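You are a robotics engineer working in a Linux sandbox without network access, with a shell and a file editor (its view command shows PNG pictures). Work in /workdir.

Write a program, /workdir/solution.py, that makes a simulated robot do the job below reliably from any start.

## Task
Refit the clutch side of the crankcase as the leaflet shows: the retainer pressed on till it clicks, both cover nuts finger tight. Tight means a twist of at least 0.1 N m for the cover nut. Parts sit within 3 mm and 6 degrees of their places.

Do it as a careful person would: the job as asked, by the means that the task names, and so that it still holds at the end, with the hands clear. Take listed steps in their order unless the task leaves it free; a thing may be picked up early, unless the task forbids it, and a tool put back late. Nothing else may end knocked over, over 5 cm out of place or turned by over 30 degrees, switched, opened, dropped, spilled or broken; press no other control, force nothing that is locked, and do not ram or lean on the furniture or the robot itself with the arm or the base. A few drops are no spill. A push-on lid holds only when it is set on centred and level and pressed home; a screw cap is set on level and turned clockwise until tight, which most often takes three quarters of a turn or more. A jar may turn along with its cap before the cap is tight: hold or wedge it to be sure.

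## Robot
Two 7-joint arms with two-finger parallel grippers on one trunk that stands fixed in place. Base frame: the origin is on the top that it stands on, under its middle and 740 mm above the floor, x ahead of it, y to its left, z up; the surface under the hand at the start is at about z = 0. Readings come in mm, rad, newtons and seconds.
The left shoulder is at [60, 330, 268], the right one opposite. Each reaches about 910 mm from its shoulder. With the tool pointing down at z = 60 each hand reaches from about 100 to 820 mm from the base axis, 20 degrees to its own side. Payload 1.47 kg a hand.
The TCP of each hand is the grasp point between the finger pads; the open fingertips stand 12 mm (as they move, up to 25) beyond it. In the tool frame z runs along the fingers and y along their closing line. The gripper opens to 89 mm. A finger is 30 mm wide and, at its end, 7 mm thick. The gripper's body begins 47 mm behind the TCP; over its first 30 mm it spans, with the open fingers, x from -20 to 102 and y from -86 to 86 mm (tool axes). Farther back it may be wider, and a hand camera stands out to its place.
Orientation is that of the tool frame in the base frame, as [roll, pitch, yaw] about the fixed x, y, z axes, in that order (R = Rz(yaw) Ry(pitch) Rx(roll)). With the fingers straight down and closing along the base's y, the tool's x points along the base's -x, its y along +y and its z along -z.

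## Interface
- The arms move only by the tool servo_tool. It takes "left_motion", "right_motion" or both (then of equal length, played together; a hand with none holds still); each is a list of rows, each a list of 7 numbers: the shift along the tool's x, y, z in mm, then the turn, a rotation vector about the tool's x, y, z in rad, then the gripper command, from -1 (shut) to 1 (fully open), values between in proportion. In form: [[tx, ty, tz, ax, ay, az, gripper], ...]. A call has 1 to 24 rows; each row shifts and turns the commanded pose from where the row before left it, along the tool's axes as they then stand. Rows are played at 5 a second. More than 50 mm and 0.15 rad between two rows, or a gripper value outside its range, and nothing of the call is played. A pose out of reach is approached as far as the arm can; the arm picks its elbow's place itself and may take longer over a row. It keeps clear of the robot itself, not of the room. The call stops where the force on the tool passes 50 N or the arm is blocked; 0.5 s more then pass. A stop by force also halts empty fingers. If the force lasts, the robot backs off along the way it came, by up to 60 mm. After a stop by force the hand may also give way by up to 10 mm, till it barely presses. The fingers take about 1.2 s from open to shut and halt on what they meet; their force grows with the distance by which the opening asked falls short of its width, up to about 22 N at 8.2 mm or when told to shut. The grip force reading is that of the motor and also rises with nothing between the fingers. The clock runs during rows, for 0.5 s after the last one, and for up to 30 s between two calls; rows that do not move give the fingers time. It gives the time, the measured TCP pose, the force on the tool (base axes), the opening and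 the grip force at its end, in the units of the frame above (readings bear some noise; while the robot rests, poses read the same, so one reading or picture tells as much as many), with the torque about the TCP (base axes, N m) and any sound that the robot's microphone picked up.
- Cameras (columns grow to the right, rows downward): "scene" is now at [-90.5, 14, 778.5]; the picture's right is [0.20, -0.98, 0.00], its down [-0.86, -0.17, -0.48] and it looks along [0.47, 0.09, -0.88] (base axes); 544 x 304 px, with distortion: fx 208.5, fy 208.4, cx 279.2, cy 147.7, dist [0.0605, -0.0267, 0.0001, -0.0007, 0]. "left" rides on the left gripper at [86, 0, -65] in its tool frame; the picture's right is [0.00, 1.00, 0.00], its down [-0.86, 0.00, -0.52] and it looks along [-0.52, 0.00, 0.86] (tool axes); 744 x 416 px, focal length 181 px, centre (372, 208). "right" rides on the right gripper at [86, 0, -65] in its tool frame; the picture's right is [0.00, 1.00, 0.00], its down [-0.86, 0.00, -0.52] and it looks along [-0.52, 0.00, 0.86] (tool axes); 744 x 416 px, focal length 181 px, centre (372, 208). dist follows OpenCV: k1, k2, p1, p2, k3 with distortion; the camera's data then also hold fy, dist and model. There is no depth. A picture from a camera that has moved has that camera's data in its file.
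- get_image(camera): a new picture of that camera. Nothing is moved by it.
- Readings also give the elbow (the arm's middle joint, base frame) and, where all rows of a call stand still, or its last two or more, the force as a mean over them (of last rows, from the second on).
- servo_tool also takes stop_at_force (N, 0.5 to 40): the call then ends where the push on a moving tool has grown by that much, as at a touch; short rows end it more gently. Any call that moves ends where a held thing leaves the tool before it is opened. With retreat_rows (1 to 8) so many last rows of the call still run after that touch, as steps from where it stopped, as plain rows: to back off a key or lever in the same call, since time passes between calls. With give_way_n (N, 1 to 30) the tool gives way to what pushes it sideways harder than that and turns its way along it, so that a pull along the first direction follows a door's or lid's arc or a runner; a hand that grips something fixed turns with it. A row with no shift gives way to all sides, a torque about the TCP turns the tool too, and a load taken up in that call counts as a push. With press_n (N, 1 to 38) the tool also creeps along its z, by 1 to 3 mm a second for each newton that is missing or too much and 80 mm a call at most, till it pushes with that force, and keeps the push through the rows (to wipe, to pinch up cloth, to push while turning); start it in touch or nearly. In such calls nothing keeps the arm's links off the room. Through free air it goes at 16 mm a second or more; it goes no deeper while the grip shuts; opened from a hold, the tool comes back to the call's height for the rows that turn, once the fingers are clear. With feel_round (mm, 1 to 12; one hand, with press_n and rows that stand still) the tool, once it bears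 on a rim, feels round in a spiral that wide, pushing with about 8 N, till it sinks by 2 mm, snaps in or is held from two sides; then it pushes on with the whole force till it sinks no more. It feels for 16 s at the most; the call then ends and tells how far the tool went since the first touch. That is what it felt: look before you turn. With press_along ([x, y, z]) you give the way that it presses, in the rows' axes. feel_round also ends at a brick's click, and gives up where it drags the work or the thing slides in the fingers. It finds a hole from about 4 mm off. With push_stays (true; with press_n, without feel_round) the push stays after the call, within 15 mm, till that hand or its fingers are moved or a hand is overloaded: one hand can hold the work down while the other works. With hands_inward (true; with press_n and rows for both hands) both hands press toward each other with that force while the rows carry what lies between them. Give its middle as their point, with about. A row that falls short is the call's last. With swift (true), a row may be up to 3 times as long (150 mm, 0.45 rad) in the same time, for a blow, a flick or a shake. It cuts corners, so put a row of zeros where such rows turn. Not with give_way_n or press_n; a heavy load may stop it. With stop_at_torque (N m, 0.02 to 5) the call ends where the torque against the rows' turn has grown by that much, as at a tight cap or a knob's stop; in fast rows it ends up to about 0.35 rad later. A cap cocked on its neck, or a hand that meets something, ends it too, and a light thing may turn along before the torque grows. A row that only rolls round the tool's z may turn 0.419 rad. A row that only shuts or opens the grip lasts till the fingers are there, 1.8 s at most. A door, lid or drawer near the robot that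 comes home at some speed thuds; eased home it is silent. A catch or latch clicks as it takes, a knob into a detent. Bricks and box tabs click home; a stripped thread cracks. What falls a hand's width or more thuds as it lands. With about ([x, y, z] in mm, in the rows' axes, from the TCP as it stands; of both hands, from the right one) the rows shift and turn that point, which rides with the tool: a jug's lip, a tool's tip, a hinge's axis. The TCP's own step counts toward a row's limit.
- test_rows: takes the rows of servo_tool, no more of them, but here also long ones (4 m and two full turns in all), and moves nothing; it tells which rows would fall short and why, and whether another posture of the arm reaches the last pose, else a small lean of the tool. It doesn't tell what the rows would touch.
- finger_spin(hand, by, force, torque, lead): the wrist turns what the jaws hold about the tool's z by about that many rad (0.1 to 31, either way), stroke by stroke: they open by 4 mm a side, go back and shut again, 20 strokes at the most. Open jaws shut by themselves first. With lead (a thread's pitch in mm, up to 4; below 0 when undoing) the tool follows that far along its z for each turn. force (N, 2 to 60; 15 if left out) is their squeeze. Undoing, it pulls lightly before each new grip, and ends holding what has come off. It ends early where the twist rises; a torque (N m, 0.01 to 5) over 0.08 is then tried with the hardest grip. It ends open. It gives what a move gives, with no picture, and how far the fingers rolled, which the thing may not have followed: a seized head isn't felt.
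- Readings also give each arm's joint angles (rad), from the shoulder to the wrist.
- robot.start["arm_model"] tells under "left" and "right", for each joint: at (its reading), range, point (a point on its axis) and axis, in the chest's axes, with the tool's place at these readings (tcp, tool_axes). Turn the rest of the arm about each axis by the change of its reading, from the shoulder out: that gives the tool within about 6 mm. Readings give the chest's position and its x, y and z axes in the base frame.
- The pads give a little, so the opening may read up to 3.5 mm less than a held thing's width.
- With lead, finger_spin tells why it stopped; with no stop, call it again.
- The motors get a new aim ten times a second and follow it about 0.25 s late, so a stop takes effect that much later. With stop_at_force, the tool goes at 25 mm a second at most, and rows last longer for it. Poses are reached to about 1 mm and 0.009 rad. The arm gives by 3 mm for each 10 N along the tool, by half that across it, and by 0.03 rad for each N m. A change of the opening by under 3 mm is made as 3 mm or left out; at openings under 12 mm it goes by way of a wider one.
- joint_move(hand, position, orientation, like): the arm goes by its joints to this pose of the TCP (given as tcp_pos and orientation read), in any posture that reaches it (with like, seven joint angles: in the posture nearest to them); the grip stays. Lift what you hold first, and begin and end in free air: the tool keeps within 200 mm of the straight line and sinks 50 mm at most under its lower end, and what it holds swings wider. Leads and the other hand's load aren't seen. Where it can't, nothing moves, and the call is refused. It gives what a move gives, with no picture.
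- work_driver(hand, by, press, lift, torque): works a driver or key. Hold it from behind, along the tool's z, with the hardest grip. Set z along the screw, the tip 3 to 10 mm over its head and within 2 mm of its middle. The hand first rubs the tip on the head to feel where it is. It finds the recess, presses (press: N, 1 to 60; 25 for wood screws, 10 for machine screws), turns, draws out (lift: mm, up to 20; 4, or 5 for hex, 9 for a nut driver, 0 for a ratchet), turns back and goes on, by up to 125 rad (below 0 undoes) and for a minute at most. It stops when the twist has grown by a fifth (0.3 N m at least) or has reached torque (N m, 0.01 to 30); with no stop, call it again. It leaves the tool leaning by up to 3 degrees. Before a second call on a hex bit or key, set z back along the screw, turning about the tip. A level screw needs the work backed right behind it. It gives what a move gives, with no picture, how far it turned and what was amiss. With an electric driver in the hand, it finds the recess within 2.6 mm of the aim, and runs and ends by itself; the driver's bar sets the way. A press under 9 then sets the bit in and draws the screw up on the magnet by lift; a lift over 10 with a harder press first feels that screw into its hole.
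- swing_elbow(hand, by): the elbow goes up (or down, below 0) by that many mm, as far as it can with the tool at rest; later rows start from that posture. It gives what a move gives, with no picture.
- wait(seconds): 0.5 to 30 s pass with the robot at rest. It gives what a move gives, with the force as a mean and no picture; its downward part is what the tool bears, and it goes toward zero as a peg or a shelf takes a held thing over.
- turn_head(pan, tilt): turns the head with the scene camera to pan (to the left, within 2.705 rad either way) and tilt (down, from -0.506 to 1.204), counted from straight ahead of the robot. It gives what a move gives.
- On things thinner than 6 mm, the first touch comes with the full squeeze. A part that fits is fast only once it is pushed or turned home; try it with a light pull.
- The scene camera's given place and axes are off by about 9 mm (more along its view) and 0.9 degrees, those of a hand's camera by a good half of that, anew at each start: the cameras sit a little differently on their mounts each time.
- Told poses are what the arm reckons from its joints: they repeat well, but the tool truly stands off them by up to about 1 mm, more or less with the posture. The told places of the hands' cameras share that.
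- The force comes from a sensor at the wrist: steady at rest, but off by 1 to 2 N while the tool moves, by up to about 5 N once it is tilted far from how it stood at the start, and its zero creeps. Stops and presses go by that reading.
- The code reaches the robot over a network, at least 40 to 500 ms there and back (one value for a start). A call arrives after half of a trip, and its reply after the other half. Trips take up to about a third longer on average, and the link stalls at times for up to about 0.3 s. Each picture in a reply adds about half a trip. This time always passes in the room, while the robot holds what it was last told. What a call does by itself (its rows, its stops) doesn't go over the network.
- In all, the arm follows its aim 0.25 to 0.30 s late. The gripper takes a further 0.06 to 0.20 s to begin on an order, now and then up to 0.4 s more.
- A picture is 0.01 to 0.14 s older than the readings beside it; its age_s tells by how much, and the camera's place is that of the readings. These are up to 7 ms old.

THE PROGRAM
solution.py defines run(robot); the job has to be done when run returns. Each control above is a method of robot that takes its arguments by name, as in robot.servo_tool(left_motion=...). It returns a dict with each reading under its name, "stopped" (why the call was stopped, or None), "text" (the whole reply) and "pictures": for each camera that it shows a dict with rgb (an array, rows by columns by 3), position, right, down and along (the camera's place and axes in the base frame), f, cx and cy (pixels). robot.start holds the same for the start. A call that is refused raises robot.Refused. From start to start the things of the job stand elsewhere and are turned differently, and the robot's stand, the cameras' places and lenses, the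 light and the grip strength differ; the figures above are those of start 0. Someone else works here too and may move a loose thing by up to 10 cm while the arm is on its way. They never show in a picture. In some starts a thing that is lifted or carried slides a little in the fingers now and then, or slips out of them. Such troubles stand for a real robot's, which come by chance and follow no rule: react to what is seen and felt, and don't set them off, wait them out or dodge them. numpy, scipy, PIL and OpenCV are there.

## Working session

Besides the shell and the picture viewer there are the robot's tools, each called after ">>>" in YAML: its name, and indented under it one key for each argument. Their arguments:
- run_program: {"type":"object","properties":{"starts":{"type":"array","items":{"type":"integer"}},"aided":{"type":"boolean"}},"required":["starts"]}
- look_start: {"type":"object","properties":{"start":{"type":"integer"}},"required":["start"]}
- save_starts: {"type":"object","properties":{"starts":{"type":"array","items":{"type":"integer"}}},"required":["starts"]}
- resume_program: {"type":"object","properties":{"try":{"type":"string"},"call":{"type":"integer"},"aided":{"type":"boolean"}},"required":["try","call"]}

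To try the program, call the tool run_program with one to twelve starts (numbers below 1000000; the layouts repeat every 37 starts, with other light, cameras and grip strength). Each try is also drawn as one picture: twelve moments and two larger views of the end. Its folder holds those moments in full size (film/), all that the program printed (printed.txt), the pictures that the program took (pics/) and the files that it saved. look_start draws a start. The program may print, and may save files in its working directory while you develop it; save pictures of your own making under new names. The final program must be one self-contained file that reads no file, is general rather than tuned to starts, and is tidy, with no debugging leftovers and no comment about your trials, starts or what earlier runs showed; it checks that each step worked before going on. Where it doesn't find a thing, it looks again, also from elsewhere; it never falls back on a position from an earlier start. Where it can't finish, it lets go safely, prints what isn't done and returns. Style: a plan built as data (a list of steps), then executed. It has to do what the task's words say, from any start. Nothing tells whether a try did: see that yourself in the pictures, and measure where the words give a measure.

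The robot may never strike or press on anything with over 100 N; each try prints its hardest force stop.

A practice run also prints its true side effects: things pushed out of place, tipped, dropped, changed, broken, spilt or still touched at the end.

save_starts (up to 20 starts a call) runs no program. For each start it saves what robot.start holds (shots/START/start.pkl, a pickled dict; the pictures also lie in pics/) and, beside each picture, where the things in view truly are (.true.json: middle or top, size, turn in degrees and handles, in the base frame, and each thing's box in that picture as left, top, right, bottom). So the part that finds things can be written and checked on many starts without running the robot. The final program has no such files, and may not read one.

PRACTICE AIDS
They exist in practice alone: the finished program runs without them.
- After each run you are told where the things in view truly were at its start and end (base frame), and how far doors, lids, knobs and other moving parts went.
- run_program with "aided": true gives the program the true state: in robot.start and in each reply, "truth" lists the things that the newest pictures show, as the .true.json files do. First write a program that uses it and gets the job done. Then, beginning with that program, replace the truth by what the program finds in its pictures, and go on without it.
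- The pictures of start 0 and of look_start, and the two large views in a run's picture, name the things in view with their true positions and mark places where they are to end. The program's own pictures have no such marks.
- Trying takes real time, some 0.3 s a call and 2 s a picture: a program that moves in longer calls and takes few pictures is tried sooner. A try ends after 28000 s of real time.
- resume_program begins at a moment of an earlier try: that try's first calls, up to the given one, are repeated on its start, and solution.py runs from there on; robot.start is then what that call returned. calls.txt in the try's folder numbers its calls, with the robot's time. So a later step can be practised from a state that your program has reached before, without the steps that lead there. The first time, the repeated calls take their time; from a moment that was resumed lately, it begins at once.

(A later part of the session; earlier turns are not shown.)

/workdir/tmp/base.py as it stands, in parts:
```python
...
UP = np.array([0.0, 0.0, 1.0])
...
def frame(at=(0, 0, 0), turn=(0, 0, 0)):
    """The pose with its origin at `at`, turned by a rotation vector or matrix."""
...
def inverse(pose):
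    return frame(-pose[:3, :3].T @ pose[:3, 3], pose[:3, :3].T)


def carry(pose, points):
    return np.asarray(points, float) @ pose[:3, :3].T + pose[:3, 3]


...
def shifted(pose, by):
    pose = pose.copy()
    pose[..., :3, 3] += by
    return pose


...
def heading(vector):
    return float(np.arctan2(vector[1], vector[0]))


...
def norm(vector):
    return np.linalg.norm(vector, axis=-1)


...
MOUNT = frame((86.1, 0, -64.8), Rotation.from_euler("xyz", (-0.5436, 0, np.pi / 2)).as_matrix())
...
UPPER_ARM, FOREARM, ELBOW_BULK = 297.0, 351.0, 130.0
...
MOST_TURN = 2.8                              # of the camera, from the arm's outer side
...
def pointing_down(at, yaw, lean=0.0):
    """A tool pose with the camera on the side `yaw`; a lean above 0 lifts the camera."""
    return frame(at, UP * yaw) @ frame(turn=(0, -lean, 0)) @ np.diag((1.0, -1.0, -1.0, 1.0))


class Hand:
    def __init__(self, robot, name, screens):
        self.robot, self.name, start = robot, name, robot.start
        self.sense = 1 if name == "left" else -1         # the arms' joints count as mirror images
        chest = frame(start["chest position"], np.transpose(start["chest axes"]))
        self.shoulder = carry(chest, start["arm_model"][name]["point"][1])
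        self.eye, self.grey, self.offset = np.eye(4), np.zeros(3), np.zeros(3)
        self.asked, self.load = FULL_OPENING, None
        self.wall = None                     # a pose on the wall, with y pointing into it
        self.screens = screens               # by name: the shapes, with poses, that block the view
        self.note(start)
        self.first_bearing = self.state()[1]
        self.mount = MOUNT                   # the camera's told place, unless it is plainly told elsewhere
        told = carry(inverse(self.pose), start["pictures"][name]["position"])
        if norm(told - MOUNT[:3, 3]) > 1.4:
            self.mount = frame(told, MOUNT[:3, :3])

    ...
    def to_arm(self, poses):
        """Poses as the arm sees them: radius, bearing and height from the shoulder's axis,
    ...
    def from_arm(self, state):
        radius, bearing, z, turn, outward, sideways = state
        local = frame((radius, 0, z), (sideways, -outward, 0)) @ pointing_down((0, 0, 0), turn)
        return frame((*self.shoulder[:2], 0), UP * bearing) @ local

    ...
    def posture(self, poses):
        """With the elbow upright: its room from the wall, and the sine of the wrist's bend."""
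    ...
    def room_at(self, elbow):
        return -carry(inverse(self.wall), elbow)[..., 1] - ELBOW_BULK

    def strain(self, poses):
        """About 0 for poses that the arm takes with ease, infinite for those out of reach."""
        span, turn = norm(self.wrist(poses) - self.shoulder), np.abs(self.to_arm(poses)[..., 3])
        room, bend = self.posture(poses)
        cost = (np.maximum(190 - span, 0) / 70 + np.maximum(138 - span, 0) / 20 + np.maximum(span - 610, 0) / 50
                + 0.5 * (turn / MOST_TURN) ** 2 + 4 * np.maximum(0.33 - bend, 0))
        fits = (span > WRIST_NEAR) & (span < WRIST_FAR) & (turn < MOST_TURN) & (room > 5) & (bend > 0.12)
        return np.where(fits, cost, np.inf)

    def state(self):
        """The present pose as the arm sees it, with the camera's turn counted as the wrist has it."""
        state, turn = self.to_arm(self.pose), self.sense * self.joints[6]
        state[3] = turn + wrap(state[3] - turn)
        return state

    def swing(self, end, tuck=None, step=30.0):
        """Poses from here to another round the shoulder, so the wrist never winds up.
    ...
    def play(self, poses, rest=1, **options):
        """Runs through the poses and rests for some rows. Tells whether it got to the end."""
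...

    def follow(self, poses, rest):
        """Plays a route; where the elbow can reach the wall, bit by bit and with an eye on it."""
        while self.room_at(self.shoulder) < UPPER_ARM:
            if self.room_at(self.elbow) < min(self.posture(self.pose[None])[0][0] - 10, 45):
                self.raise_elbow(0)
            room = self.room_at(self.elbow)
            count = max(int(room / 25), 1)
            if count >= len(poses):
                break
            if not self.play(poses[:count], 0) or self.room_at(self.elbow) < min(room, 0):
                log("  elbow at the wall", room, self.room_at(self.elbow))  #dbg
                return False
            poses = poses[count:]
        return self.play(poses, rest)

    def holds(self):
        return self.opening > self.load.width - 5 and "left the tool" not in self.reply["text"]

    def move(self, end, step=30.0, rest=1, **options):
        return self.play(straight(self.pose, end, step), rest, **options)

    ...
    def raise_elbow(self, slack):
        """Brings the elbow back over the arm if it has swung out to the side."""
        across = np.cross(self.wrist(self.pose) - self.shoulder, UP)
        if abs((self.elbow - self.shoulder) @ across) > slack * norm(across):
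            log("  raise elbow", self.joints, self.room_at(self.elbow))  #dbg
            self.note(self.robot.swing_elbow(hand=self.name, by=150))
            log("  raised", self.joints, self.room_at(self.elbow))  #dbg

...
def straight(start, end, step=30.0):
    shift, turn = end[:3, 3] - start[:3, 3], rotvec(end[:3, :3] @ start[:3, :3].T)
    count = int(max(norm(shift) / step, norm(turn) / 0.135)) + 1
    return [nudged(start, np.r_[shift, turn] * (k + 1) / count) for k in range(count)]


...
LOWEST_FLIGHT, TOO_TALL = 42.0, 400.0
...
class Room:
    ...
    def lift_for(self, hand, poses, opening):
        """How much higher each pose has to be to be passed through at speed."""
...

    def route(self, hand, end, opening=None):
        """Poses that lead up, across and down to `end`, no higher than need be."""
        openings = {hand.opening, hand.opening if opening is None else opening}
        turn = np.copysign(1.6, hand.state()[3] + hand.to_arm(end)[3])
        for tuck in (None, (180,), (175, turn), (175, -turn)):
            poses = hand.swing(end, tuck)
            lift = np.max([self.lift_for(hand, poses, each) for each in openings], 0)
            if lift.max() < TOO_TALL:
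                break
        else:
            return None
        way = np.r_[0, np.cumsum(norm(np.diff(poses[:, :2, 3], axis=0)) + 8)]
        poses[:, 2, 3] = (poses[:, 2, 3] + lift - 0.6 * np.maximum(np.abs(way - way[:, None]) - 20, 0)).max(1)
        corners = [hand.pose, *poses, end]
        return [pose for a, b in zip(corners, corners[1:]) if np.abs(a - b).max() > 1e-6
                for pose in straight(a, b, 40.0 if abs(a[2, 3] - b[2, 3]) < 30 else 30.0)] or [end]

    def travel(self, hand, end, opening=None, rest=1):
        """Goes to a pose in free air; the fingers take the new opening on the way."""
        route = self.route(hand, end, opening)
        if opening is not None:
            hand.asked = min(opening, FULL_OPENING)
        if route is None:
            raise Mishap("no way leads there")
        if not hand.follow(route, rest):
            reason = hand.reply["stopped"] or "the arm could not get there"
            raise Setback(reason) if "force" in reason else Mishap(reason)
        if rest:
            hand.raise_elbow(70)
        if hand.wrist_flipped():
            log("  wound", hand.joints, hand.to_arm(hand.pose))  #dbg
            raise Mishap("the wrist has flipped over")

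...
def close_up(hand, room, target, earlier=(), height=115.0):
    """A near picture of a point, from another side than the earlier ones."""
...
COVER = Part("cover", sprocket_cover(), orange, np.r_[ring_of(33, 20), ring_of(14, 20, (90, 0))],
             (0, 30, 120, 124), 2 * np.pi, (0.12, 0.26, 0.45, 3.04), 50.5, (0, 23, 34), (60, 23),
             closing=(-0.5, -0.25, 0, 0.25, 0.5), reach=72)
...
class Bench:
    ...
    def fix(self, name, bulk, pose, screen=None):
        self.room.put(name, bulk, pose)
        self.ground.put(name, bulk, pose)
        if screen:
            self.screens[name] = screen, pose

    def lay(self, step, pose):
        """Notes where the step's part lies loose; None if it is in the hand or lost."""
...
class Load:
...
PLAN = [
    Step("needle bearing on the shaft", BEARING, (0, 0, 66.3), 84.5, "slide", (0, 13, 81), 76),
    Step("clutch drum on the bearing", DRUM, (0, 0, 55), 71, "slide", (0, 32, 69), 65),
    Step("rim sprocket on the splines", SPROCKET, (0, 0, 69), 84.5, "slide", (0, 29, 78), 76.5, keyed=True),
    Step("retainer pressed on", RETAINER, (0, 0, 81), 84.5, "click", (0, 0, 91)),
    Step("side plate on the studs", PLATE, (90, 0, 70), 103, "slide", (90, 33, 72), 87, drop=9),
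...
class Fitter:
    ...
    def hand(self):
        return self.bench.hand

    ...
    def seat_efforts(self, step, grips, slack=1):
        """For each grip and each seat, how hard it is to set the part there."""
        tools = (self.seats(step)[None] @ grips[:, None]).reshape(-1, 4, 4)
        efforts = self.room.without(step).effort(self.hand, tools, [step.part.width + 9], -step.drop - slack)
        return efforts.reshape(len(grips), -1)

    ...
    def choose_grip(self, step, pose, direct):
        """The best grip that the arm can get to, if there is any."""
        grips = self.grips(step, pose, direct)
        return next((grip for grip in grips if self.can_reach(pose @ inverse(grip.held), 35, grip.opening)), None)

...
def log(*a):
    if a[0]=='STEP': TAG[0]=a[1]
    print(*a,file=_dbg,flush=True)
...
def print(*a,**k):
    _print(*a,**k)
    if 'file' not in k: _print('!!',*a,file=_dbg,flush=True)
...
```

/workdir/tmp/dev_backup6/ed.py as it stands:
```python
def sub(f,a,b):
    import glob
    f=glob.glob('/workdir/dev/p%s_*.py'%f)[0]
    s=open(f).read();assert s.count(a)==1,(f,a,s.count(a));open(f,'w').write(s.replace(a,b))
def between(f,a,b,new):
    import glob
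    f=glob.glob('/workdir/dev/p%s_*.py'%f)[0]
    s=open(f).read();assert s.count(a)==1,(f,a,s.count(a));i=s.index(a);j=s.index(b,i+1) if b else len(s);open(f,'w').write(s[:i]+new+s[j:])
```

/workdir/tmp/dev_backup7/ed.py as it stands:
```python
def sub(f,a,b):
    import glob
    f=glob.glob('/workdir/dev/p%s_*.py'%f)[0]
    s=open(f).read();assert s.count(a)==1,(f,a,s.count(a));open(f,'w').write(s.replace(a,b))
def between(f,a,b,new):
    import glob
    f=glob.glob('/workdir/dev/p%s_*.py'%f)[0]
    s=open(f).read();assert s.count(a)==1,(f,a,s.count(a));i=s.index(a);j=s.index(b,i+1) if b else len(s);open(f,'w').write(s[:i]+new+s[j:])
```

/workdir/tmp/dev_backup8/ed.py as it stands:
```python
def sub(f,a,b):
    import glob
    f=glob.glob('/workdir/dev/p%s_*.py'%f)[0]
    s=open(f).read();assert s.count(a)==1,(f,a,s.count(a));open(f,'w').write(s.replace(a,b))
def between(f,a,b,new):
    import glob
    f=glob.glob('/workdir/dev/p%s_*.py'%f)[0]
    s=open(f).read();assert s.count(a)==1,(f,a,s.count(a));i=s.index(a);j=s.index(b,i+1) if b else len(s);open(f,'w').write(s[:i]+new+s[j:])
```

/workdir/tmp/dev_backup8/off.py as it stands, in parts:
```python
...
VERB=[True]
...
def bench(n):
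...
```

```bash
cd /workdir/runs/073*; cut -c1-200 debug.txt
```

```text
  follow to [191.32   0.65  79.6   -1.65  -0.05  -0.6 ] [153. 146. 138. 132. 127. 119. 111. 103.  97.  92.  91.  92.  97. 104. 114.]
    at [333.94   0.12 118.2   -0.98  -0.01  -0.22] room 123 model 118 [  36. -323.  565.] [ 0.07 -0.26  0.16  2.65 -0.25  0.79  1.27] None False
    at [270.79   0.36 101.9   -1.28  -0.03  -0.38] room 85 model 90 [ -18.  -323.1  555.1] [ 0.2  -0.42  0.42  2.83 -0.26  0.83  1.69] None False
    at [223.47   0.53  87.6   -1.5   -0.04  -0.52] room 46 model 98 [ -57.1 -339.   540.9] [ 0.35 -0.53  0.65  2.95 -0.2   0.87  2.01] None False
    at [207.87   0.59  84.1   -1.58  -0.05  -0.55] room 33 model 105 [ -67.1 -348.1  537. ] [ 0.41 -0.56  0.72  2.97 -0.15  0.91  2.11] None False
  raise elbow [ 0.41 -0.56  0.72  2.97 -0.15  0.91  2.11] 32.55455221819727
    at [208.01   0.59  84.2   -1.58  -0.05  -0.55] room 35 model 104 [ -61.  -350.9  539. ] [ 0.44 -0.55  0.68  2.97 -0.18  0.91  2.12] None True
  raised [ 0.44 -0.55  0.68  2.97 -0.18  0.91  2.12] 34.84080770678935
    at [191.31   0.65  79.3   -1.65  -0.05  -0.6 ] room 16 model 114 [ -73.  -365.9  531.9] [ 0.53 -0.59  0.76  3.01 -0.13  0.93  2.23] None False
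  raise elbow [ 0.53 -0.59  0.76  3.01 -0.13  0.93  2.23] 15.733573031791138
    at [191.35   0.65  79.2   -1.65  -0.05  -0.6 ] room 37 model 114 [ -24. -384.  548.] [ 0.8  -0.5   0.43  3.   -0.36  0.97  2.4 ] None True
  raised [ 0.8  -0.5   0.43  3.   -0.36  0.97  2.4 ] 37.22722045929356
  inspect cover 0.76 0.76 [319.6  57.    1.2] tilt 0.2 yaw -1.0
  follow to [212.2    0.39 145.24   0.    -0.3   -0.  ] [107.  93.  80.  66.  54.  43.  34.  25.  19.  14.  11.  10.  11.  12.  16.  20.  26.  34.]
  raise elbow [ 0.8  -0.5   0.43  3.   -0.36  0.97  2.4 ] 37.22722045929356
    at [191.6    0.65  79.53  -1.65  -0.04  -0.6 ] room 53 model 114 [  13.  -398.   554.1] [ 1.05 -0.45  0.13  2.98 -0.51  1.03  2.52] None True
  raised [ 1.05 -0.45  0.13  2.98 -0.51  1.03  2.52] 53.22014123736733
    at [192.12   0.63  89.13  -1.55  -0.06  -0.57] room 39 model 94 [   7.8 -413.   548.9] [ 1.06 -0.51  0.08  2.98 -0.49  1.06  2.37] None False
  raise elbow [ 1.06 -0.51  0.08  2.98 -0.49  1.06  2.37] 38.88508728218011
    at [192.28   0.63  89.13  -1.55  -0.06  -0.57] room 40 model 94 [   7.9 -411.8  549.1] [ 1.06 -0.51  0.08  2.98 -0.49  1.06  2.37] None True
  raised [ 1.06 -0.51  0.08  2.98 -0.49  1.06  2.37] 39.810125553380374
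    at [194.27   0.62  93.73  -1.46  -0.08  -0.53] room 33 model 79 [   6.8 -419.8  547.1] [ 1.05 -0.53  0.03  2.97 -0.48  1.08  2.23] None False
  raise elbow [ 1.05 -0.53  0.03  2.97 -0.48  1.08  2.23] 33.33909418970461
    at [194.33   0.62  93.63  -1.46  -0.07  -0.53] room 34 model 80 [   7.  -419.   546.9] [ 1.05 -0.53  0.03  2.97 -0.48  1.08  2.23] None True
  raised [ 1.05 -0.53  0.03  2.97 -0.48  1.08  2.23] 34.04935854148147
    at [194.88   0.6   98.43  -1.36  -0.09  -0.49] room 26 model 63 [   5.1 -428.8  542.9] [ 1.05 -0.57 -0.03  2.96 -0.47  1.09  2.08] None False
  raise elbow [ 1.05 -0.57 -0.03  2.96 -0.47  1.09  2.08] 25.734605437493997
    at [194.68   0.6   98.33  -1.36  -0.09  -0.49] room 26 model 64 [   5.1 -428.8  542.9] [ 1.05 -0.56 -0.02  2.96 -0.47  1.09  2.08] None True
  raised [ 1.05 -0.56 -0.02  2.96 -0.47  1.09  2.08] 25.734605437493997
    at [196.83   0.59 101.23  -1.26  -0.1   -0.46] room 24 model 55 [   9.  -435.   541.9] [ 1.08 -0.58 -0.09  2.96 -0.48  1.11  1.97] None False
  raise elbow [ 1.08 -0.58 -0.09  2.96 -0.48  1.11  1.97] 24.05481919989552
    at [196.78   0.59 101.03  -1.26  -0.1   -0.46] room 24 model 56 [   9.  -435.   541.9] [ 1.08 -0.58 -0.09  2.96 -0.48  1.11  1.97] None True
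  raised [ 1.08 -0.58 -0.09  2.96 -0.48  1.11  1.97] 24.05481919989552
    at [197.24   0.57 104.83  -1.17  -0.12  -0.42] room 20 model 42 [   9.1 -441.   539. ] [ 1.07 -0.6  -0.15  2.94 -0.47  1.12  1.84] None False
  raise elbow [ 1.07 -0.6  -0.15  2.94 -0.47  1.12  1.84] 19.850702613289457
    at [197.1    0.57 104.83  -1.17  -0.12  -0.42] room 20 model 42 [   9.1 -441.   539. ] [ 1.07 -0.6  -0.14  2.94 -0.47  1.12  1.84] None True
  raised [ 1.07 -0.6  -0.14  2.94 -0.47  1.12  1.84] 19.850702613289457
    at [199.89   0.56 109.93  -1.06  -0.13  -0.38] room 16 model 32 [   9.1 -447.   537. ] [ 1.08 -0.62 -0.2   2.93 -0.46  1.14  1.7 ] None False
  raise elbow [ 1.08 -0.62 -0.2   2.93 -0.46  1.14  1.7 ] 15.576406898450898
    at [199.75   0.56 109.63  -1.06  -0.13  -0.39] room 16 model 33 [   9.1 -446.   537. ] [ 1.08 -0.61 -0.2   2.93 -0.47  1.14  1.7 ] None True
  raised [ 1.08 -0.61 -0.2   2.93 -0.47  1.14  1.7 ] 16.288789517590658
    at [199.95   0.54 112.03  -0.97  -0.15  -0.36] room 15 model 28 [  10.2 -448.9  536. ] [ 1.08 -0.62 -0.24  2.92 -0.46  1.16  1.58] None False
  raise elbow [ 1.08 -0.62 -0.24  2.92 -0.46  1.16  1.58] 14.994850332643011
    at [199.78   0.54 112.33  -0.97  -0.15  -0.36] room 15 model 28 [  10.2 -448.9  536. ] [ 1.08 -0.62 -0.24  2.92 -0.46  1.16  1.59] None True
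  raised [ 1.08 -0.62 -0.24  2.92 -0.46  1.16  1.59] 14.994850332643011
    at [201.18   0.53 116.93  -0.87  -0.16  -0.31] room 7 model 16 [   8.  -458.   531.7] [ 1.07 -0.65 -0.3   2.91 -0.45  1.17  1.45] None False
    at [202.31   0.51 120.13  -0.78  -0.18  -0.29] room 7 model 15 [   9.9 -460.1  531.1] [ 1.08 -0.65 -0.34  2.89 -0.45  1.19  1.34] None False
    at [203.84   0.49 124.53  -0.68  -0.19  -0.24] room 3 model 10 [   9.9 -465.9  528. ] [ 1.08 -0.67 -0.39  2.87 -0.44  1.21  1.2 ] None False
    at [204.87   0.49 128.03  -0.59  -0.21  -0.21] room 2 model 11 [  15.1 -471.9  526. ] [ 1.11 -0.68 -0.45  2.85 -0.44  1.23  1.1 ] None False
    at [206.29   0.47 132.63  -0.49  -0.23  -0.18] room -0 model 11 [  16.  -475.9  524.1] [ 1.11 -0.69 -0.5   2.83 -0.43  1.25  0.98] None False
  elbow at the wall 2.048827375821702 -0.16909094664470103
!! the arm could not get there
    at [206.11   0.47 162.23  -0.49  -0.23  -0.18] room -14 model -4 [   6.9 -485.9  516. ] [ 1.11 -0.74 -0.45  2.77 -0.4   1.36  0.97] None False
  bad posture
    at [206.65   0.46 380.23  -0.48  -0.23  -0.18] room -8 model -7 [   8.8 -479.1  521. ] [ 1.14 -0.72 -0.29  2.15 -0.27  1.97  0.9 ] None False
    at [400.88  -0.28 460.53   0.    -0.     0.01] room 137 model 137 [  64. -331.  566.] [-0.28 -0.16 -0.01  1.54  0.    1.77 -0.  ] None False
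  unwound [-0.28 -0.16 -0.01  1.54  0.    1.77 -0.  ]
  bad posture
  follow to [191.32   0.13  79.6    1.65  -0.05   0.6 ] [133. 127. 121. 115. 110. 106. 102.  99.  96.  94.  93.  92.  92.  93.  94.  96.  99. 103. 107. 112. 118. 123. 124. 125. 127. 130. 133.]
    at [353.74  -0.19 411.83   0.38  -0.01   0.13] room 102 model 109 [   4.1 -321.   559.9] [-0.2  -0.37 -0.06  1.88  0.11  1.65 -0.44] None False
    at [314.92  -0.11 366.43   0.68  -0.02   0.25] room 69 model 96 [ -38.1 -325.1  549. ] [-0.12 -0.51 -0.13  2.13  0.18  1.57 -0.81] None False
    at [295.84  -0.07 343.23   0.83  -0.02   0.3 ] room 52 model 92 [ -59.1 -329.1  541. ] [-0.08 -0.59 -0.16  2.25  0.2   1.54 -0.98] None False
    at [276.76  -0.04 320.93   0.98  -0.03   0.35] room 36 model 92 [ -74.9 -336.1  533. ] [-0.03 -0.64 -0.21  2.35  0.22  1.52 -1.16] None False
  raise elbow [-0.03 -0.64 -0.21  2.35  0.22  1.52 -1.16] 35.62917164573827
    at [276.75  -0.04 320.83   0.98  -0.04   0.35] room 36 model 92 [ -74.9 -336.1  533. ] [-0.04 -0.64 -0.21  2.35  0.22  1.52 -1.16] None True
  raised [-0.04 -0.64 -0.21  2.35  0.22  1.52 -1.16] 35.62917164573827
    at [267.91  -0.02 310.03   1.06  -0.04   0.38] room 26 model 93 [ -84.  -341.1  528.9] [-0.01 -0.68 -0.24  2.4   0.22  1.5  -1.25] None False
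  raise elbow [-0.01 -0.68 -0.24  2.4   0.22  1.5  -1.25] 25.680957880880612
    at [268.    -0.02 309.23   1.05  -0.04   0.38] room 26 model 92 [ -83.  -341.   529.1] [-0.01 -0.67 -0.24  2.4   0.22  1.5  -1.25] None True
  raised [-0.01 -0.67 -0.24  2.4   0.22  1.5  -1.25] 26.45398742511975
    at [258.27   0.   299.03   1.13  -0.03   0.42] room 19 model 95 [ -92.  -342.   524.1] [-0.01 -0.71 -0.25  2.46  0.24  1.5  -1.36] None False
  raise elbow [-0.01 -0.71 -0.25  2.46  0.24  1.5  -1.36] 19.425483265053685
    at [258.17   0.   298.83   1.13  -0.03   0.42] room 61 model 95 [ -78.8 -297.1  529. ] [-0.26 -0.68 -0.07  2.45  0.34  1.54 -1.48] None True
  raised [-0.26 -0.68 -0.07  2.45  0.34  1.54 -1.48] 60.67510779112092
    at [238.45   0.04 275.43   1.28  -0.04   0.46] room 45 model 100 [ -93.9 -304.1  521. ] [-0.21 -0.73 -0.12  2.55  0.34  1.52 -1.67] None False
    at [229.88   0.06 264.63   1.36  -0.04   0.49] room 37 model 103 [-101. -308.  517.] [-0.19 -0.75 -0.15  2.59  0.34  1.51 -1.76] None False
  raise elbow [-0.19 -0.75 -0.15  2.59  0.34  1.51 -1.76] 37.33037077487927
    at [229.88   0.06 264.53   1.35  -0.04   0.49] room 38 model 103 [-101.1 -306.8  516.9] [-0.19 -0.75 -0.15  2.59  0.34  1.51 -1.76] None True
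  raised [-0.19 -0.75 -0.15  2.59  0.34  1.51 -1.76] 38.115050789614486
    at [219.73   0.08 253.53   1.43  -0.04   0.51] room 30 model 107 [-108.  -312.   513.1] [-0.17 -0.78 -0.19  2.64  0.33  1.51 -1.86] None False
  raise elbow [-0.17 -0.78 -0.19  2.64  0.33  1.51 -1.86] 29.568301322044192
    at [219.73   0.08 253.43   1.43  -0.04   0.52] room 30 model 107 [-108.  -312.   513.1] [-0.17 -0.78 -0.19  2.64  0.33  1.51 -1.85] None True
  raised [-0.17 -0.78 -0.19  2.64  0.33  1.51 -1.85] 29.568301322044192
    at [210.46   0.1  242.33   1.5   -0.04   0.55] room 22 model 113 [-114.1 -316.1  509. ] [-0.15 -0.8  -0.22  2.68  0.33  1.5  -1.95] None False
  raise elbow [-0.15 -0.8  -0.22  2.68  0.33  1.5  -1.95] 22.366605761387802
    at [210.65   0.1  242.73   1.5   -0.04   0.55] room 23 model 113 [-113.  -316.   509.9] [-0.15 -0.8  -0.22  2.68  0.33  1.5  -1.94] None True
  raised [-0.15 -0.8  -0.22  2.68  0.33  1.5  -1.94] 23.209814433859435
    at [200.31   0.12 230.83   1.58  -0.05   0.57] room 18 model 117 [-119.  -317.1  505. ] [-0.14 -0.82 -0.24  2.73  0.32  1.5  -2.05] None False
  raise elbow [-0.14 -0.82 -0.24  2.73  0.32  1.5  -2.05] 18.215445858854764
    at [200.69   0.12 231.63   1.58  -0.05   0.57] room 55 model 117 [-104.  -280.   510.9] [-0.32 -0.79 -0.1   2.72  0.4   1.55 -2.15] None True
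  raised [-0.32 -0.79 -0.1   2.72  0.4   1.55 -2.15] 55.171710263817204
    at [191.1    0.13 192.03   1.65  -0.05   0.6 ] room 51 model 125 [-101.  -289.   515.1] [-0.3  -0.77 -0.15  2.82  0.39  1.46 -2.29] None False
    at [191.16   0.13 136.33   1.66  -0.05   0.6 ] room 63 model 128 [ -74.1 -298.2  531.9] [-0.29 -0.65 -0.14  2.92  0.42  1.26 -2.39] None False
    at [191.     0.13  79.13   1.66  -0.06   0.59] room 85 model 132 [ -22.1 -319.   554.1] [-0.24 -0.46 -0.16  2.98  0.49  1.02 -2.51] None False
  inspect cover 0.76 0.76 [319.2  56.6   1. ] tilt 0.6 yaw -1.0
  bad posture
  follow to [211.17   0.42 145.24   0.32  -0.28  -0.09] [132. 126. 118. 107.  96.  83.  70.  57.  46.  36.  28.  22.  19.  18.  20.  26.]
    at [193.82   0.18  94.37   1.47  -0.08   0.5 ] room 77 model 118 [ -47.  -305.9  545. ] [-0.23 -0.56 -0.04  2.98  0.46  1.07 -2.21] None False
    at [198.     0.23 107.97   1.21  -0.13   0.37] room 71 model 82 [ -66.9 -294.   534.9] [-0.22 -0.64  0.15  2.95  0.43  1.12 -1.8 ] None False
    at [200.24   0.27 115.67   1.03  -0.16   0.27] room 74 model 57 [ -74.9 -282.   529. ] [-0.24 -0.67  0.29  2.92  0.43  1.15 -1.55] None False
    at [202.59   0.31 125.17   0.86  -0.19   0.19] room 73 model 36 [ -83.1 -275.   523.2] [-0.23 -0.7   0.4   2.88  0.41  1.2  -1.32] None False
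    at [205.95   0.35 134.37   0.67  -0.22   0.09] room 74 model 22 [ -90.1 -267.   517. ] [-0.24 -0.73  0.51  2.84  0.39  1.24 -1.08] None False
    at [208.11   0.38 141.97   0.5   -0.26   0.  ] room 78 model 19 [ -93. -259.  513.] [-0.25 -0.74  0.62  2.79  0.37  1.28 -0.86] None False
    at [210.98   0.42 145.57   0.32  -0.28  -0.1 ] room 83 model 25 [ -99.9 -245.   503.9] [-0.28 -0.77  0.76  2.76  0.37  1.31 -0.65] None False
  raise elbow [-0.28 -0.77  0.76  2.76  0.37  1.31 -0.65] 82.98244619124193
    at [210.94   0.42 145.37   0.32  -0.29  -0.1 ] room 39 model 25 [ -59.9 -346.   539.9] [ 0.24 -0.59  0.26  2.77  0.05  1.23 -0.33] None True
  raised [ 0.24 -0.59  0.26  2.77  0.05  1.23 -0.33] 39.10345295113183
  inspect cover 0.81 0.74 [319.3  56.6   0.8] tilt 0.2 yaw -0.9
!! True
```

```bash
cd /workdir/dev; export OMP_NUM_THREADS=1; cat > t_wall.py <<'EOF'
from off import *
VERB[0]=False
b,f,m=bench(26);h=b.hand
for wy in (480,500):
  h.wall=b.case@frame((0,wy,0))
  h.joints=np.zeros(7);h.opening=h.asked=89
  def go(end,tag,opening=None):
    r=b.room.route(h,end,opening)
    room,bend=h.posture(np.array([h.pose,*r]))
    print('  %-10s'%tag,h.to_arm(end).round(2),'n',len(r),'room start %.0f min %.0f end %.0f'%(room[0],room.min(),room[-1]),'bend %.2f'%bend.min())
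    h.pose=end;h.joints[6]=h.sense*h.to_arm(end)[3]
  b.room.travel=lambda hand,end,opening=None,rest=1:go(end,'travel',opening)
  class S: pass
  def look():
    s=S();s.camera=h.pose@MOUNT;return s
  h.look=look
  print('wall',wy)
  for st in PLAN[5:]:
   for start in (pointing_down(carry(b.case,(90,0,130)),heading(b.case[:,0])+np.pi),h.from_arm([400,-.28,460,0,0,0])):
    h.pose=start;h.joints[6]=h.sense*h.to_arm(start)[3];h.load=None
    pose=b.loose[st];print(st.name,carry(inverse(b.case),pose[:3,3]).round(),pose[:3,3].round())
    shots=[]
    for k in range(2): shots.append(close_up(h,b.room,carry(pose,st.part.middle),[s for s in shots if s],165 if st.part is COVER else 115))
    g=f.choose_grip(st,pose,True)
    if g is None: print('  no grip');continue
    tool=pose@inverse(g.held);go(shifted(tool,35*UP),'hover',g.opening);print('     direct',g.direct,'room at grip %.0f, lifted %.0f'%tuple(h.posture(np.array([tool,shifted(tool,25*UP)]))[0]))
    h.pose=shifted(tool,25*UP);h.load=Load(st.part,g.held,g.width);b.lay(st,None)
    seats=f.seats(st);e=f.seat_efforts(st,inverse(g.held)[None],4)[0]
    if g.direct: go(shifted(seats[e.argmin()]@inverse(g.held),41*UP),'seat')
    b.lay(st,pose)
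EOF
python t_wall.py
```

```text
wall 480Traceback (most recent call last):
  File "/workdir/dev/t_wall.py", line 21, in <module>
    pose=b.loose[st];print(st.name,carry(inverse(b.case),pose[:3,3]).round(),pose[:3,3].round())
         ~~~~~~~^^^^
KeyError: Step(name='cover on the studs', part=Part(name='cover', shape=<p1_geom.Shape object at 0x7fb6f2a83e50>, paint=<function orange at 0x7fb6f1cbf560>, core=array([[ 33.  ,   0.  ,  20.  ],
       [ 28.58,  16.5 ,  20.  ],
       [ 16.5 ,  28.58,  20.  ],
       [  0.  ,  33.  ,  20.  ],
       [-16.5 ,  28.58,  20.  ],
       [-28.58,  16.5 ,  20.  ],
       [-33.  ,   0.  ,  20.  ],
       [-28.58, -16.5 ,  20.  ],
       [-16.5 , -28.58,  20.  ],
       [ -0.  , -33.  ,  20.  ],
       [ 16.5 , -28.58,  20.  ],
       [ 28.58, -16.5 ,  20.  ],
       [104.  ,   0.  ,  20.  ],
       [102.12,   7.  ,  20.  ],
       [ 97.  ,  12.12,  20.  ],
       [ 90.  ,  14.  ,  20.  ],
       [ 83.  ,  12.12,  20.  ],
       [ 77.88,   7.  ,  20.  ],
       [ 76.  ,   0.  ,  20.  ],
       [ 77.88,  -7.  ,  20.  ],
       [ 83.  , -12.12,  20.  ],
       [ 90.  , -14.  ,  20.  ],
       [ 97.  , -12.12,  20.  ],
       [102.12,  -7.  ,  20.  ]]), blot=(0, 30, 120, 124), period=6.283185307179586, leans=(0.12, 0.26, 0.45, 3.04), width=50.5, flanks=(0, 23, 34), skirt=(60, 23), closing=(-0.5, -0.25, 0, 0.25, 0.5), reach=72, ends=1), seat=(0, 0, 72), entry=103, finish='slide', feeler=(90, 24, 95), engaged=84, drop=0.0, keyed=False)
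```

```bash
cd /workdir/dev; export OMP_NUM_THREADS=1; python - <<'EOF'
s=open('t_wall.py').read()
s=s.replace("for wy in","""for s_ in PLAN[:5]:
    b.lay(s_,None);b.fix(s_,s_.part.shape,b.case@frame(s_.seat),s_.part.shape)
b.lay(PLAN[5],b.case@frame((319.4,56.8,0)))
b.lay(PLAN[6],frame((385,-449,0)));b.lay(PLAN[7],frame((209,-346,0)))
for wy in""")
open('t_wall.py','w').write(s)
EOF
python t_wall.py 2>&1 | cut -c1-170
```

```text
wall 480
cover on the studs [319.  57.   0.] [ 265. -280.    0.]
  travel     [191.57   0.65  79.6   -1.65  -0.05  -0.6 ] n 14 room start 136 min 73 end 93 bend 0.68
  travel     [277.76   0.39 116.9    0.     0.    -0.  ] n 17 room start 93 min 5 end 24 bend 0.71
  hover      [212.13   0.24  82.93   0.05  -0.3   -0.02] n 5 room start 24 min 24 end 59 bend 0.71
     direct True room at grip 91, lifted 67
  seat       [491.89  -0.28 160.93   0.57  -0.25  -0.16] n 15 room start 67 min 53 end 196 bend 0.81
cover on the studs [319.  57.   0.] [ 265. -280.    0.]
  travel     [191.57   0.13  79.6    1.65  -0.05   0.6 ] n 27 room start 115 min 70 end 111 bend 0.76
  travel     [212.46   0.39 145.24   0.    -0.3   -0.  ] n 18 room start 111 min 10 end 13 bend 0.76
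  hover      [212.13   0.24  82.93   0.05  -0.3   -0.02] n 5 room start 13 min 13 end 59 bend 0.83
     direct True room at grip 91, lifted 67
  seat       [491.89  -0.28 160.93   0.57  -0.25  -0.16] n 15 room start 67 min 53 end 196 bend 0.81
first cover nut tight [116.  92.   0.] [ 385. -449.    0.]
  travel     [280.29  -0.26  84.44  -0.44  -0.27   0.13] n 5 room start 136 min 114 end 115 bend 0.71
  travel     [351.87  -0.43  84.44   1.82   0.07  -0.29] n 20 room start 115 min 112 end 125 bend 0.51
  hover      [343.14  -0.36  62.96  -2.26   0.     0.  ] n 35 room start 125 min 116 end 124 bend 0.51
     direct True room at grip 138, lifted 127
  seat       [436.2   -0.2  163.96  -0.06   0.     0.  ] n 20 room start 127 min 113 end 137 bend 0.48
first cover nut tight [116.  92.   0.] [ 385. -449.    0.]
  travel     [290.22  -0.35  56.1    0.     0.     0.  ] n 24 room start 115 min 56 end 105 bend 0.49
  travel     [352.    -0.32  56.1   -2.12   0.     0.  ] n 17 room start 105 min 102 end 131 bend 0.49
  hover      [343.14  -0.36  62.96  -2.26   0.     0.  ] n 4 room start 131 min 122 end 124 bend 0.49
     direct True room at grip 138, lifted 127
  seat       [436.2   -0.2  163.96  -0.06   0.     0.  ] n 20 room start 127 min 113 end 137 bend 0.48
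second cover nut tight [313. 143.   0.] [ 209. -346.    0.]
  travel     [168.66  -0.11  84.44   0.    -0.3    0.  ] n 9 room start 136 min 37 end 37 bend 0.71
  travel     [200.85   0.24  65.28  -2.44  -0.23  -0.19] n 19 room start 37 min 29 end 48 bend 0.76
  hover      [155.66  -0.12  65.71  -0.4   -0.41   0.18] n 19 room start 48 min 29 end 86 bend 0.76
     direct False room at grip 105, lifted 91
second cover nut tight [313. 143.   0.] [ 209. -346.    0.]
  travel     [168.66  -0.11  84.44   0.    -0.3    0.  ] n 21 room start 115 min 0 end 37 bend 0.87
  travel     [200.85   0.24  65.28  -2.44  -0.23  -0.19] n 19 room start 37 min 29 end 48 bend 0.76
  hover      [155.66  -0.12  65.71  -0.4   -0.41   0.18] n 19 room start 48 min 29 end 86 bend 0.76
     direct False room at grip 105, lifted 91
wall 500
cover on the studs [319.  57.   0.] [ 265. -280.    0.]
  travel     [191.57   0.65  79.6   -1.65  -0.05  -0.6 ] n 14 room start 156 min 93 end 113 bend 0.68
  travel     [212.46   0.39 145.24   0.    -0.3   -0.  ] n 18 room start 113 min 10 end 33 bend 0.76
  hover      [212.13   0.24  82.93   0.05  -0.3   -0.02] n 5 room start 33 min 33 end 79 bend 0.83
     direct True room at grip 111, lifted 87
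  seat       [491.89  -0.28 160.93   0.57  -0.25  -0.16] n 15 room start 87 min 73 end 216 bend 0.81
cover on the studs [319.  57.   0.] [ 265. -280.    0.]
  travel     [191.57   0.13  79.6    1.65  -0.05   0.6 ] n 27 room start 135 min 90 end 131 bend 0.76
  travel     [211.43   0.42 145.24   0.32  -0.28  -0.09] n 16 room start 131 min 17 end 24 bend 0.76
  hover      [212.13   0.24  82.93   0.05  -0.3   -0.02] n 6 room start 24 min 24 end 79 bend 0.83
     direct True room at grip 111, lifted 87
  seat       [491.89  -0.28 160.93   0.57  -0.25  -0.16] n 15 room start 87 min 73 end 216 bend 0.81
first cover nut tight [116.  92.   0.] [ 385. -449.    0.]
  travel     [280.29  -0.26  84.44  -0.44  -0.27   0.13] n 5 room start 156 min 134 end 135 bend 0.71
  travel     [351.87  -0.43  84.44   1.82   0.07  -0.29] n 20 room start 135 min 132 end 145 bend 0.51
  hover      [343.14  -0.36  62.96  -2.26   0.     0.  ] n 35 room start 145 min 136 end 144 bend 0.51
     direct True room at grip 158, lifted 147
  seat       [436.2   -0.2  163.96  -0.06   0.     0.  ] n 20 room start 147 min 133 end 157 bend 0.48
first cover nut tight [116.  92.   0.] [ 385. -449.    0.]
  travel     [290.22  -0.35  56.1    0.     0.     0.  ] n 24 room start 135 min 76 end 125 bend 0.49
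  travel     [352.    -0.32  56.1   -2.12   0.     0.  ] n 17 room start 125 min 122 end 151 bend 0.49
  hover      [343.14  -0.36  62.96  -2.26   0.     0.  ] n 4 room start 151 min 142 end 144 bend 0.49
     direct True room at grip 158, lifted 147
  seat       [436.2   -0.2  163.96  -0.06   0.     0.  ] n 20 room start 147 min 133 end 157 bend 0.48
second cover nut tight [313. 143.   0.] [ 209. -346.    0.]
  travel     [168.66  -0.11  84.44   0.    -0.3    0.  ] n 9 room start 156 min 57 end 57 bend 0.71
  travel     [200.85   0.24  65.28  -2.44  -0.23  -0.19] n 19 room start 57 min 49 end 68 bend 0.76
  hover      [155.66  -0.12  65.71  -0.4   -0.41   0.18] n 19 room start 68 min 49 end 106 bend 0.76
     direct False room at grip 125, lifted 111
second cover nut tight [313. 143.   0.] [ 209. -346.    0.]
  travel     [168.66  -0.11  84.44   0.    -0.3    0.  ] n 21 room start 135 min 20 end 57 bend 0.87
  travel     [200.85   0.24  65.28  -2.44  -0.23  -0.19] n 19 room start 57 min 49 end 68 bend 0.76
  hover      [155.66  -0.12  65.71  -0.4   -0.41   0.18] n 19 room start 68 min 49 end 106 bend 0.76
     direct False room at grip 125, lifted 111
```

```bash
cd /workdir/dev; export OMP_NUM_THREADS=1; python - <<'EOF'
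from ed import *
sub(4,'''                + 0.5 * (turn / MOST_TURN) ** 2 + 4 * np.maximum(0.33 - bend, 0))
''','''                + 0.5 * (turn / MOST_TURN) ** 2 + 4 * np.maximum(0.33 - bend, 0) + np.maximum(60 - room, 0) / 25)
        for pose in self.balked:
            gaps = np.abs(poses - pose)
            cost += 3 * ((gaps[:, :3, :3].max((1, 2)) < 0.4) & (gaps[:, :3, 3].max(1) < 50))
''')
sub(4,'''        self.screens = screens ''','''        self.balked = []                     # poses that the arm has failed to get to
        self.screens = screens ''')
between(4,'    def follow(self','    def holds','''    def follow(self, poses, rest):
        """Plays a route; where the elbow can reach the wall, bit by bit and with an eye on it."""
        passed = [self.pose]
        while self.room_at(self.shoulder) < UPPER_ARM:
            if self.room_at(self.elbow) < min(self.posture(self.pose[None])[0][0] - 10, 45):
                self.raise_elbow(0)
            room = self.room_at(self.elbow)
            count = max(int(room / 25), 1)
            if count >= len(poses):
                break
            if not self.play(poses[:count], 0):
                return False
            if self.room_at(self.elbow) < min(room, 0):
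                log("  elbow at the wall", room, self.room_at(self.elbow))  #dbg
                self.play(passed[:-7:-1])
                return False
            passed, poses = passed + poses[:count], poses[count:]
        return self.play(poses, rest)

''')
between(5,'    def route(self','    def travel','''    def route(self, hand, end, opening=None):
        """Poses that lead to `end`: by the plainest way that leaves the elbow room, else by the roomiest."""
        openings = {hand.opening, hand.opening if opening is None else opening}
        turn = np.copysign(1.6, hand.state()[3] + hand.to_arm(end)[3])
        best, most = None, -np.inf
        for tuck in (None, (180,), (175, turn), (175, -turn), (260,), (340,)):
            route = self.flight(hand, hand.swing(end, tuck), openings)
            if route is not None:
                room = hand.posture(np.array([hand.pose, *route]))[0]
                if room.min() > min(40, room[0] - 5, room[-1] - 5):
                    return route
                if room.min() > most:
                    best, most = route, room.min()
        return best

    def flight(self, hand, poses, openings):
        """Poses that lead up, over the given ones and down to the last, no higher than need be."""
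        end, lift = poses[-1].copy(), np.max([self.lift_for(hand, poses, each) for each in openings], 0)
        if lift.max() > TOO_TALL:
            return None
        way = np.r_[0, np.cumsum(norm(np.diff(poses[:, :2, 3], axis=0)) + 8)]
        poses[:, 2, 3] = (poses[:, 2, 3] + lift - 0.6 * np.maximum(np.abs(way - way[:, None]) - 20, 0)).max(1)
        corners = [hand.pose, *poses, end]
        return [pose for a, b in zip(corners, corners[1:]) if np.abs(a - b).max() > 1e-6
                for pose in straight(a, b, 40.0 if abs(a[2, 3] - b[2, 3]) < 30 else 30.0)] or [end]

''')
sub(5,'''        if not hand.follow(route, rest):
''','''        if not hand.follow(route, rest):
            hand.balked.append(end)
''')
EOF
python t_wall.py 2>&1 | cut -c1-170; python - <<'EOF'
from off import *
b,f,m=bench(26);h=b.hand;h.joints=np.zeros(7)
rng=np.random.default_rng(0);w=0
for k in range(300):
    e=h.from_arm([rng.uniform(150,700),rng.uniform(-2,2),rng.uniform(0,500),rng.uniform(-2.8,2.8),rng.uniform(-1.2,1.2),rng.uniform(-1.2,1.2)])
    w=max(w,np.abs(h.swing(e)[-1]-e).max())
print(w)
EOF
```

```text
wall 480
cover on the studs [319.  57.   0.] [ 265. -280.    0.]
  travel     [191.57   0.65  79.6   -1.65  -0.05  -0.6 ] n 14 room start 136 min 73 end 93 bend 0.68
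  travel     [262.46   0.39 145.24   0.    -0.3   -0.  ] n 18 room start 93 min 27 end 66 bend 0.76
  hover      [212.13   0.24  82.93   0.05  -0.3   -0.02] n 4 room start 66 min 42 end 59 bend 0.83
     direct True room at grip 91, lifted 67
  seat       [491.89  -0.28 160.93   0.57  -0.25  -0.16] n 15 room start 67 min 53 end 196 bend 0.81
cover on the studs [319.  57.   0.] [ 265. -280.    0.]
  travel     [191.57   0.13  79.6    1.65  -0.05   0.6 ] n 27 room start 115 min 70 end 111 bend 0.76
  travel     [262.46   0.39 145.24   0.    -0.3   -0.  ] n 18 room start 111 min 51 end 66 bend 0.76
  hover      [212.13   0.24  82.93   0.05  -0.3   -0.02] n 4 room start 66 min 42 end 59 bend 0.83
     direct True room at grip 91, lifted 67
  seat       [491.89  -0.28 160.93   0.57  -0.25  -0.16] n 15 room start 67 min 53 end 196 bend 0.81
first cover nut tight [116.  92.   0.] [ 385. -449.    0.]
  travel     [280.29  -0.26  84.44  -0.44  -0.27   0.13] n 5 room start 136 min 114 end 115 bend 0.71
  travel     [351.87  -0.43  84.44   1.82   0.07  -0.29] n 20 room start 115 min 112 end 125 bend 0.51
  hover      [343.14  -0.36  62.96  -2.26   0.     0.  ] n 35 room start 125 min 116 end 124 bend 0.51
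     direct True room at grip 138, lifted 127
  seat       [436.2   -0.2  163.96  -0.06   0.     0.  ] n 20 room start 127 min 113 end 137 bend 0.48
first cover nut tight [116.  92.   0.] [ 385. -449.    0.]
  travel     [290.22  -0.35  56.1    0.     0.     0.  ] n 24 room start 115 min 56 end 105 bend 0.49
  travel     [352.    -0.32  56.1   -2.12   0.     0.  ] n 17 room start 105 min 102 end 131 bend 0.49
  hover      [343.14  -0.36  62.96  -2.26   0.     0.  ] n 4 room start 131 min 122 end 124 bend 0.49
     direct True room at grip 138, lifted 127
  seat       [436.2   -0.2  163.96  -0.06   0.     0.  ] n 20 room start 127 min 113 end 137 bend 0.48
second cover nut tight [313. 143.   0.] [ 209. -346.    0.]
  travel     [228.66   0.34  57.88  -2.54  -0.25  -0.17] n 15 room start 136 min 86 end 89 bend 0.71
  travel     [164.75  -0.18  84.44  -0.63  -0.24   0.18] n 16 room start 89 min 44 end 71 bend 0.73
  hover      [155.66  -0.12  65.71  -0.4   -0.41   0.18] n 5 room start 71 min 71 end 86 bend 0.86
     direct False room at grip 105, lifted 91
second cover nut tight [313. 143.   0.] [ 209. -346.    0.]
  travel     [228.66   0.34  57.88  -2.54  -0.25  -0.17] n 28 room start 115 min 5 end 89 bend 0.73
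  travel     [164.75  -0.18  84.44  -0.63  -0.24   0.18] n 16 room start 89 min 44 end 71 bend 0.73
  hover      [155.66  -0.12  65.71  -0.4   -0.41   0.18] n 5 room start 71 min 71 end 86 bend 0.86
     direct False room at grip 105, lifted 91
wall 500
cover on the studs [319.  57.   0.] [ 265. -280.    0.]
  travel     [191.57   0.65  79.6   -1.65  -0.05  -0.6 ] n 14 room start 156 min 93 end 113 bend 0.68
  travel     [262.46   0.39 145.24   0.    -0.3   -0.  ] n 18 room start 113 min 47 end 86 bend 0.76
  hover      [212.13   0.24  82.93   0.05  -0.3   -0.02] n 4 room start 86 min 62 end 79 bend 0.83
     direct True room at grip 111, lifted 87
  seat       [491.89  -0.28 160.93   0.57  -0.25  -0.16] n 15 room start 87 min 73 end 216 bend 0.81
cover on the studs [319.  57.   0.] [ 265. -280.    0.]
  travel     [191.57   0.65  79.6   -1.65  -0.05  -0.6 ] n 26 room start 135 min 17 end 113 bend 0.76
  travel     [262.46   0.39 145.24   0.    -0.3   -0.  ] n 18 room start 113 min 47 end 86 bend 0.76
  hover      [212.13   0.24  82.93   0.05  -0.3   -0.02] n 4 room start 86 min 62 end 79 bend 0.83
     direct True room at grip 111, lifted 87
  seat       [491.89  -0.28 160.93   0.57  -0.25  -0.16] n 15 room start 87 min 73 end 216 bend 0.81
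first cover nut tight [116.  92.   0.] [ 385. -449.    0.]
  travel     [280.29  -0.26  84.44  -0.44  -0.27   0.13] n 5 room start 156 min 134 end 135 bend 0.71
  travel     [351.87  -0.43  84.44   1.82   0.07  -0.29] n 20 room start 135 min 132 end 145 bend 0.51
  hover      [343.14  -0.36  62.96  -2.26   0.     0.  ] n 35 room start 145 min 136 end 144 bend 0.51
     direct True room at grip 158, lifted 147
  seat       [436.2   -0.2  163.96  -0.06   0.     0.  ] n 20 room start 147 min 133 end 157 bend 0.48
first cover nut tight [116.  92.   0.] [ 385. -449.    0.]
  travel     [290.22  -0.35  56.1    0.     0.     0.  ] n 24 room start 135 min 76 end 125 bend 0.49
  travel     [352.    -0.32  56.1   -2.12   0.     0.  ] n 17 room start 125 min 122 end 151 bend 0.49
  hover      [343.14  -0.36  62.96  -2.26   0.     0.  ] n 4 room start 151 min 142 end 144 bend 0.49
     direct True room at grip 158, lifted 147
  seat       [436.2   -0.2  163.96  -0.06   0.     0.  ] n 20 room start 147 min 133 end 157 bend 0.48
second cover nut tight [313. 143.   0.] [ 209. -346.    0.]
  travel     [167.66  -0.15  84.44  -0.31  -0.29   0.09] n 9 room start 156 min 74 end 74 bend 0.71
  travel     [200.85   0.24  65.28  -2.44  -0.23  -0.19] n 17 room start 74 min 50 end 68 bend 0.76
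  hover      [155.66  -0.12  65.71  -0.4   -0.41   0.18] n 19 room start 68 min 49 end 106 bend 0.76
     direct False room at grip 125, lifted 111
second cover nut tight [313. 143.   0.] [ 209. -346.    0.]
  travel     [167.66  -0.15  84.44  -0.31  -0.29   0.09] n 21 room start 135 min 46 end 74 bend 0.87
  travel     [200.85   0.24  65.28  -2.44  -0.23  -0.19] n 17 room start 74 min 50 end 68 bend 0.76
  hover      [155.66  -0.12  65.71  -0.4   -0.41   0.18] n 19 room start 68 min 49 end 106 bend 0.76
     direct False room at grip 125, lifted 111
4.2604879035845755e-07
```

```bash
cd /workdir/dev; export OMP_NUM_THREADS=1; python - <<'EOF'
from ed import *
sub(4,'''                return False
            if self.room_at(self.elbow) < min(room, 0):
''','''                return False
            passed, poses = passed + poses[:count], poses[count:]
            if self.room_at(self.elbow) < min(room, 0):
''')
sub(4,'''                self.play(passed[:-7:-1])
                return False
            passed, poses = passed + poses[:count], poses[count:]
''','''                self.play(passed[-2:-8:-1])
                return False
''')
EOF
sed -n '/def follow/,/def holds/p' p4_hand.py; grep -n "follow(" p*.py | grep -v "def "; python build.py final; awk 'length>125' ../solution.py | wc -l; cp ../solution.py ../tmp/final_d.py
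```

```text
    def follow(self, poses, rest):
        """Plays a route; where the elbow can reach the wall, bit by bit and with an eye on it."""
        passed = [self.pose]
        while self.room_at(self.shoulder) < UPPER_ARM:
            if self.room_at(self.elbow) < min(self.posture(self.pose[None])[0][0] - 10, 45):
                self.raise_elbow(0)
            room = self.room_at(self.elbow)
            count = max(int(room / 25), 1)
            if count >= len(poses):
                break
            if not self.play(poses[:count], 0):
                return False
            passed, poses = passed + poses[:count], poses[count:]
            if self.room_at(self.elbow) < min(room, 0):
                log("  elbow at the wall", room, self.room_at(self.elbow))  #dbg
                self.play(passed[-2:-8:-1])
                return False
        return self.play(poses, rest)

    def holds(self):
p10_job.py:70:        return route is not None and self.hand.can_follow(route, tool, *then)
p5_room.py:131:        if not hand.follow(route, rest):
p5_room.py:145:        if hand.wrist_flipped() or not (hand.can_follow(route) and hand.follow(route, 1)):
p6_look.py:14:        if np.isfinite(costs[k]) and hand.can_follow(room.route(hand, poses[k], opening)):
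2163 lines
0
```

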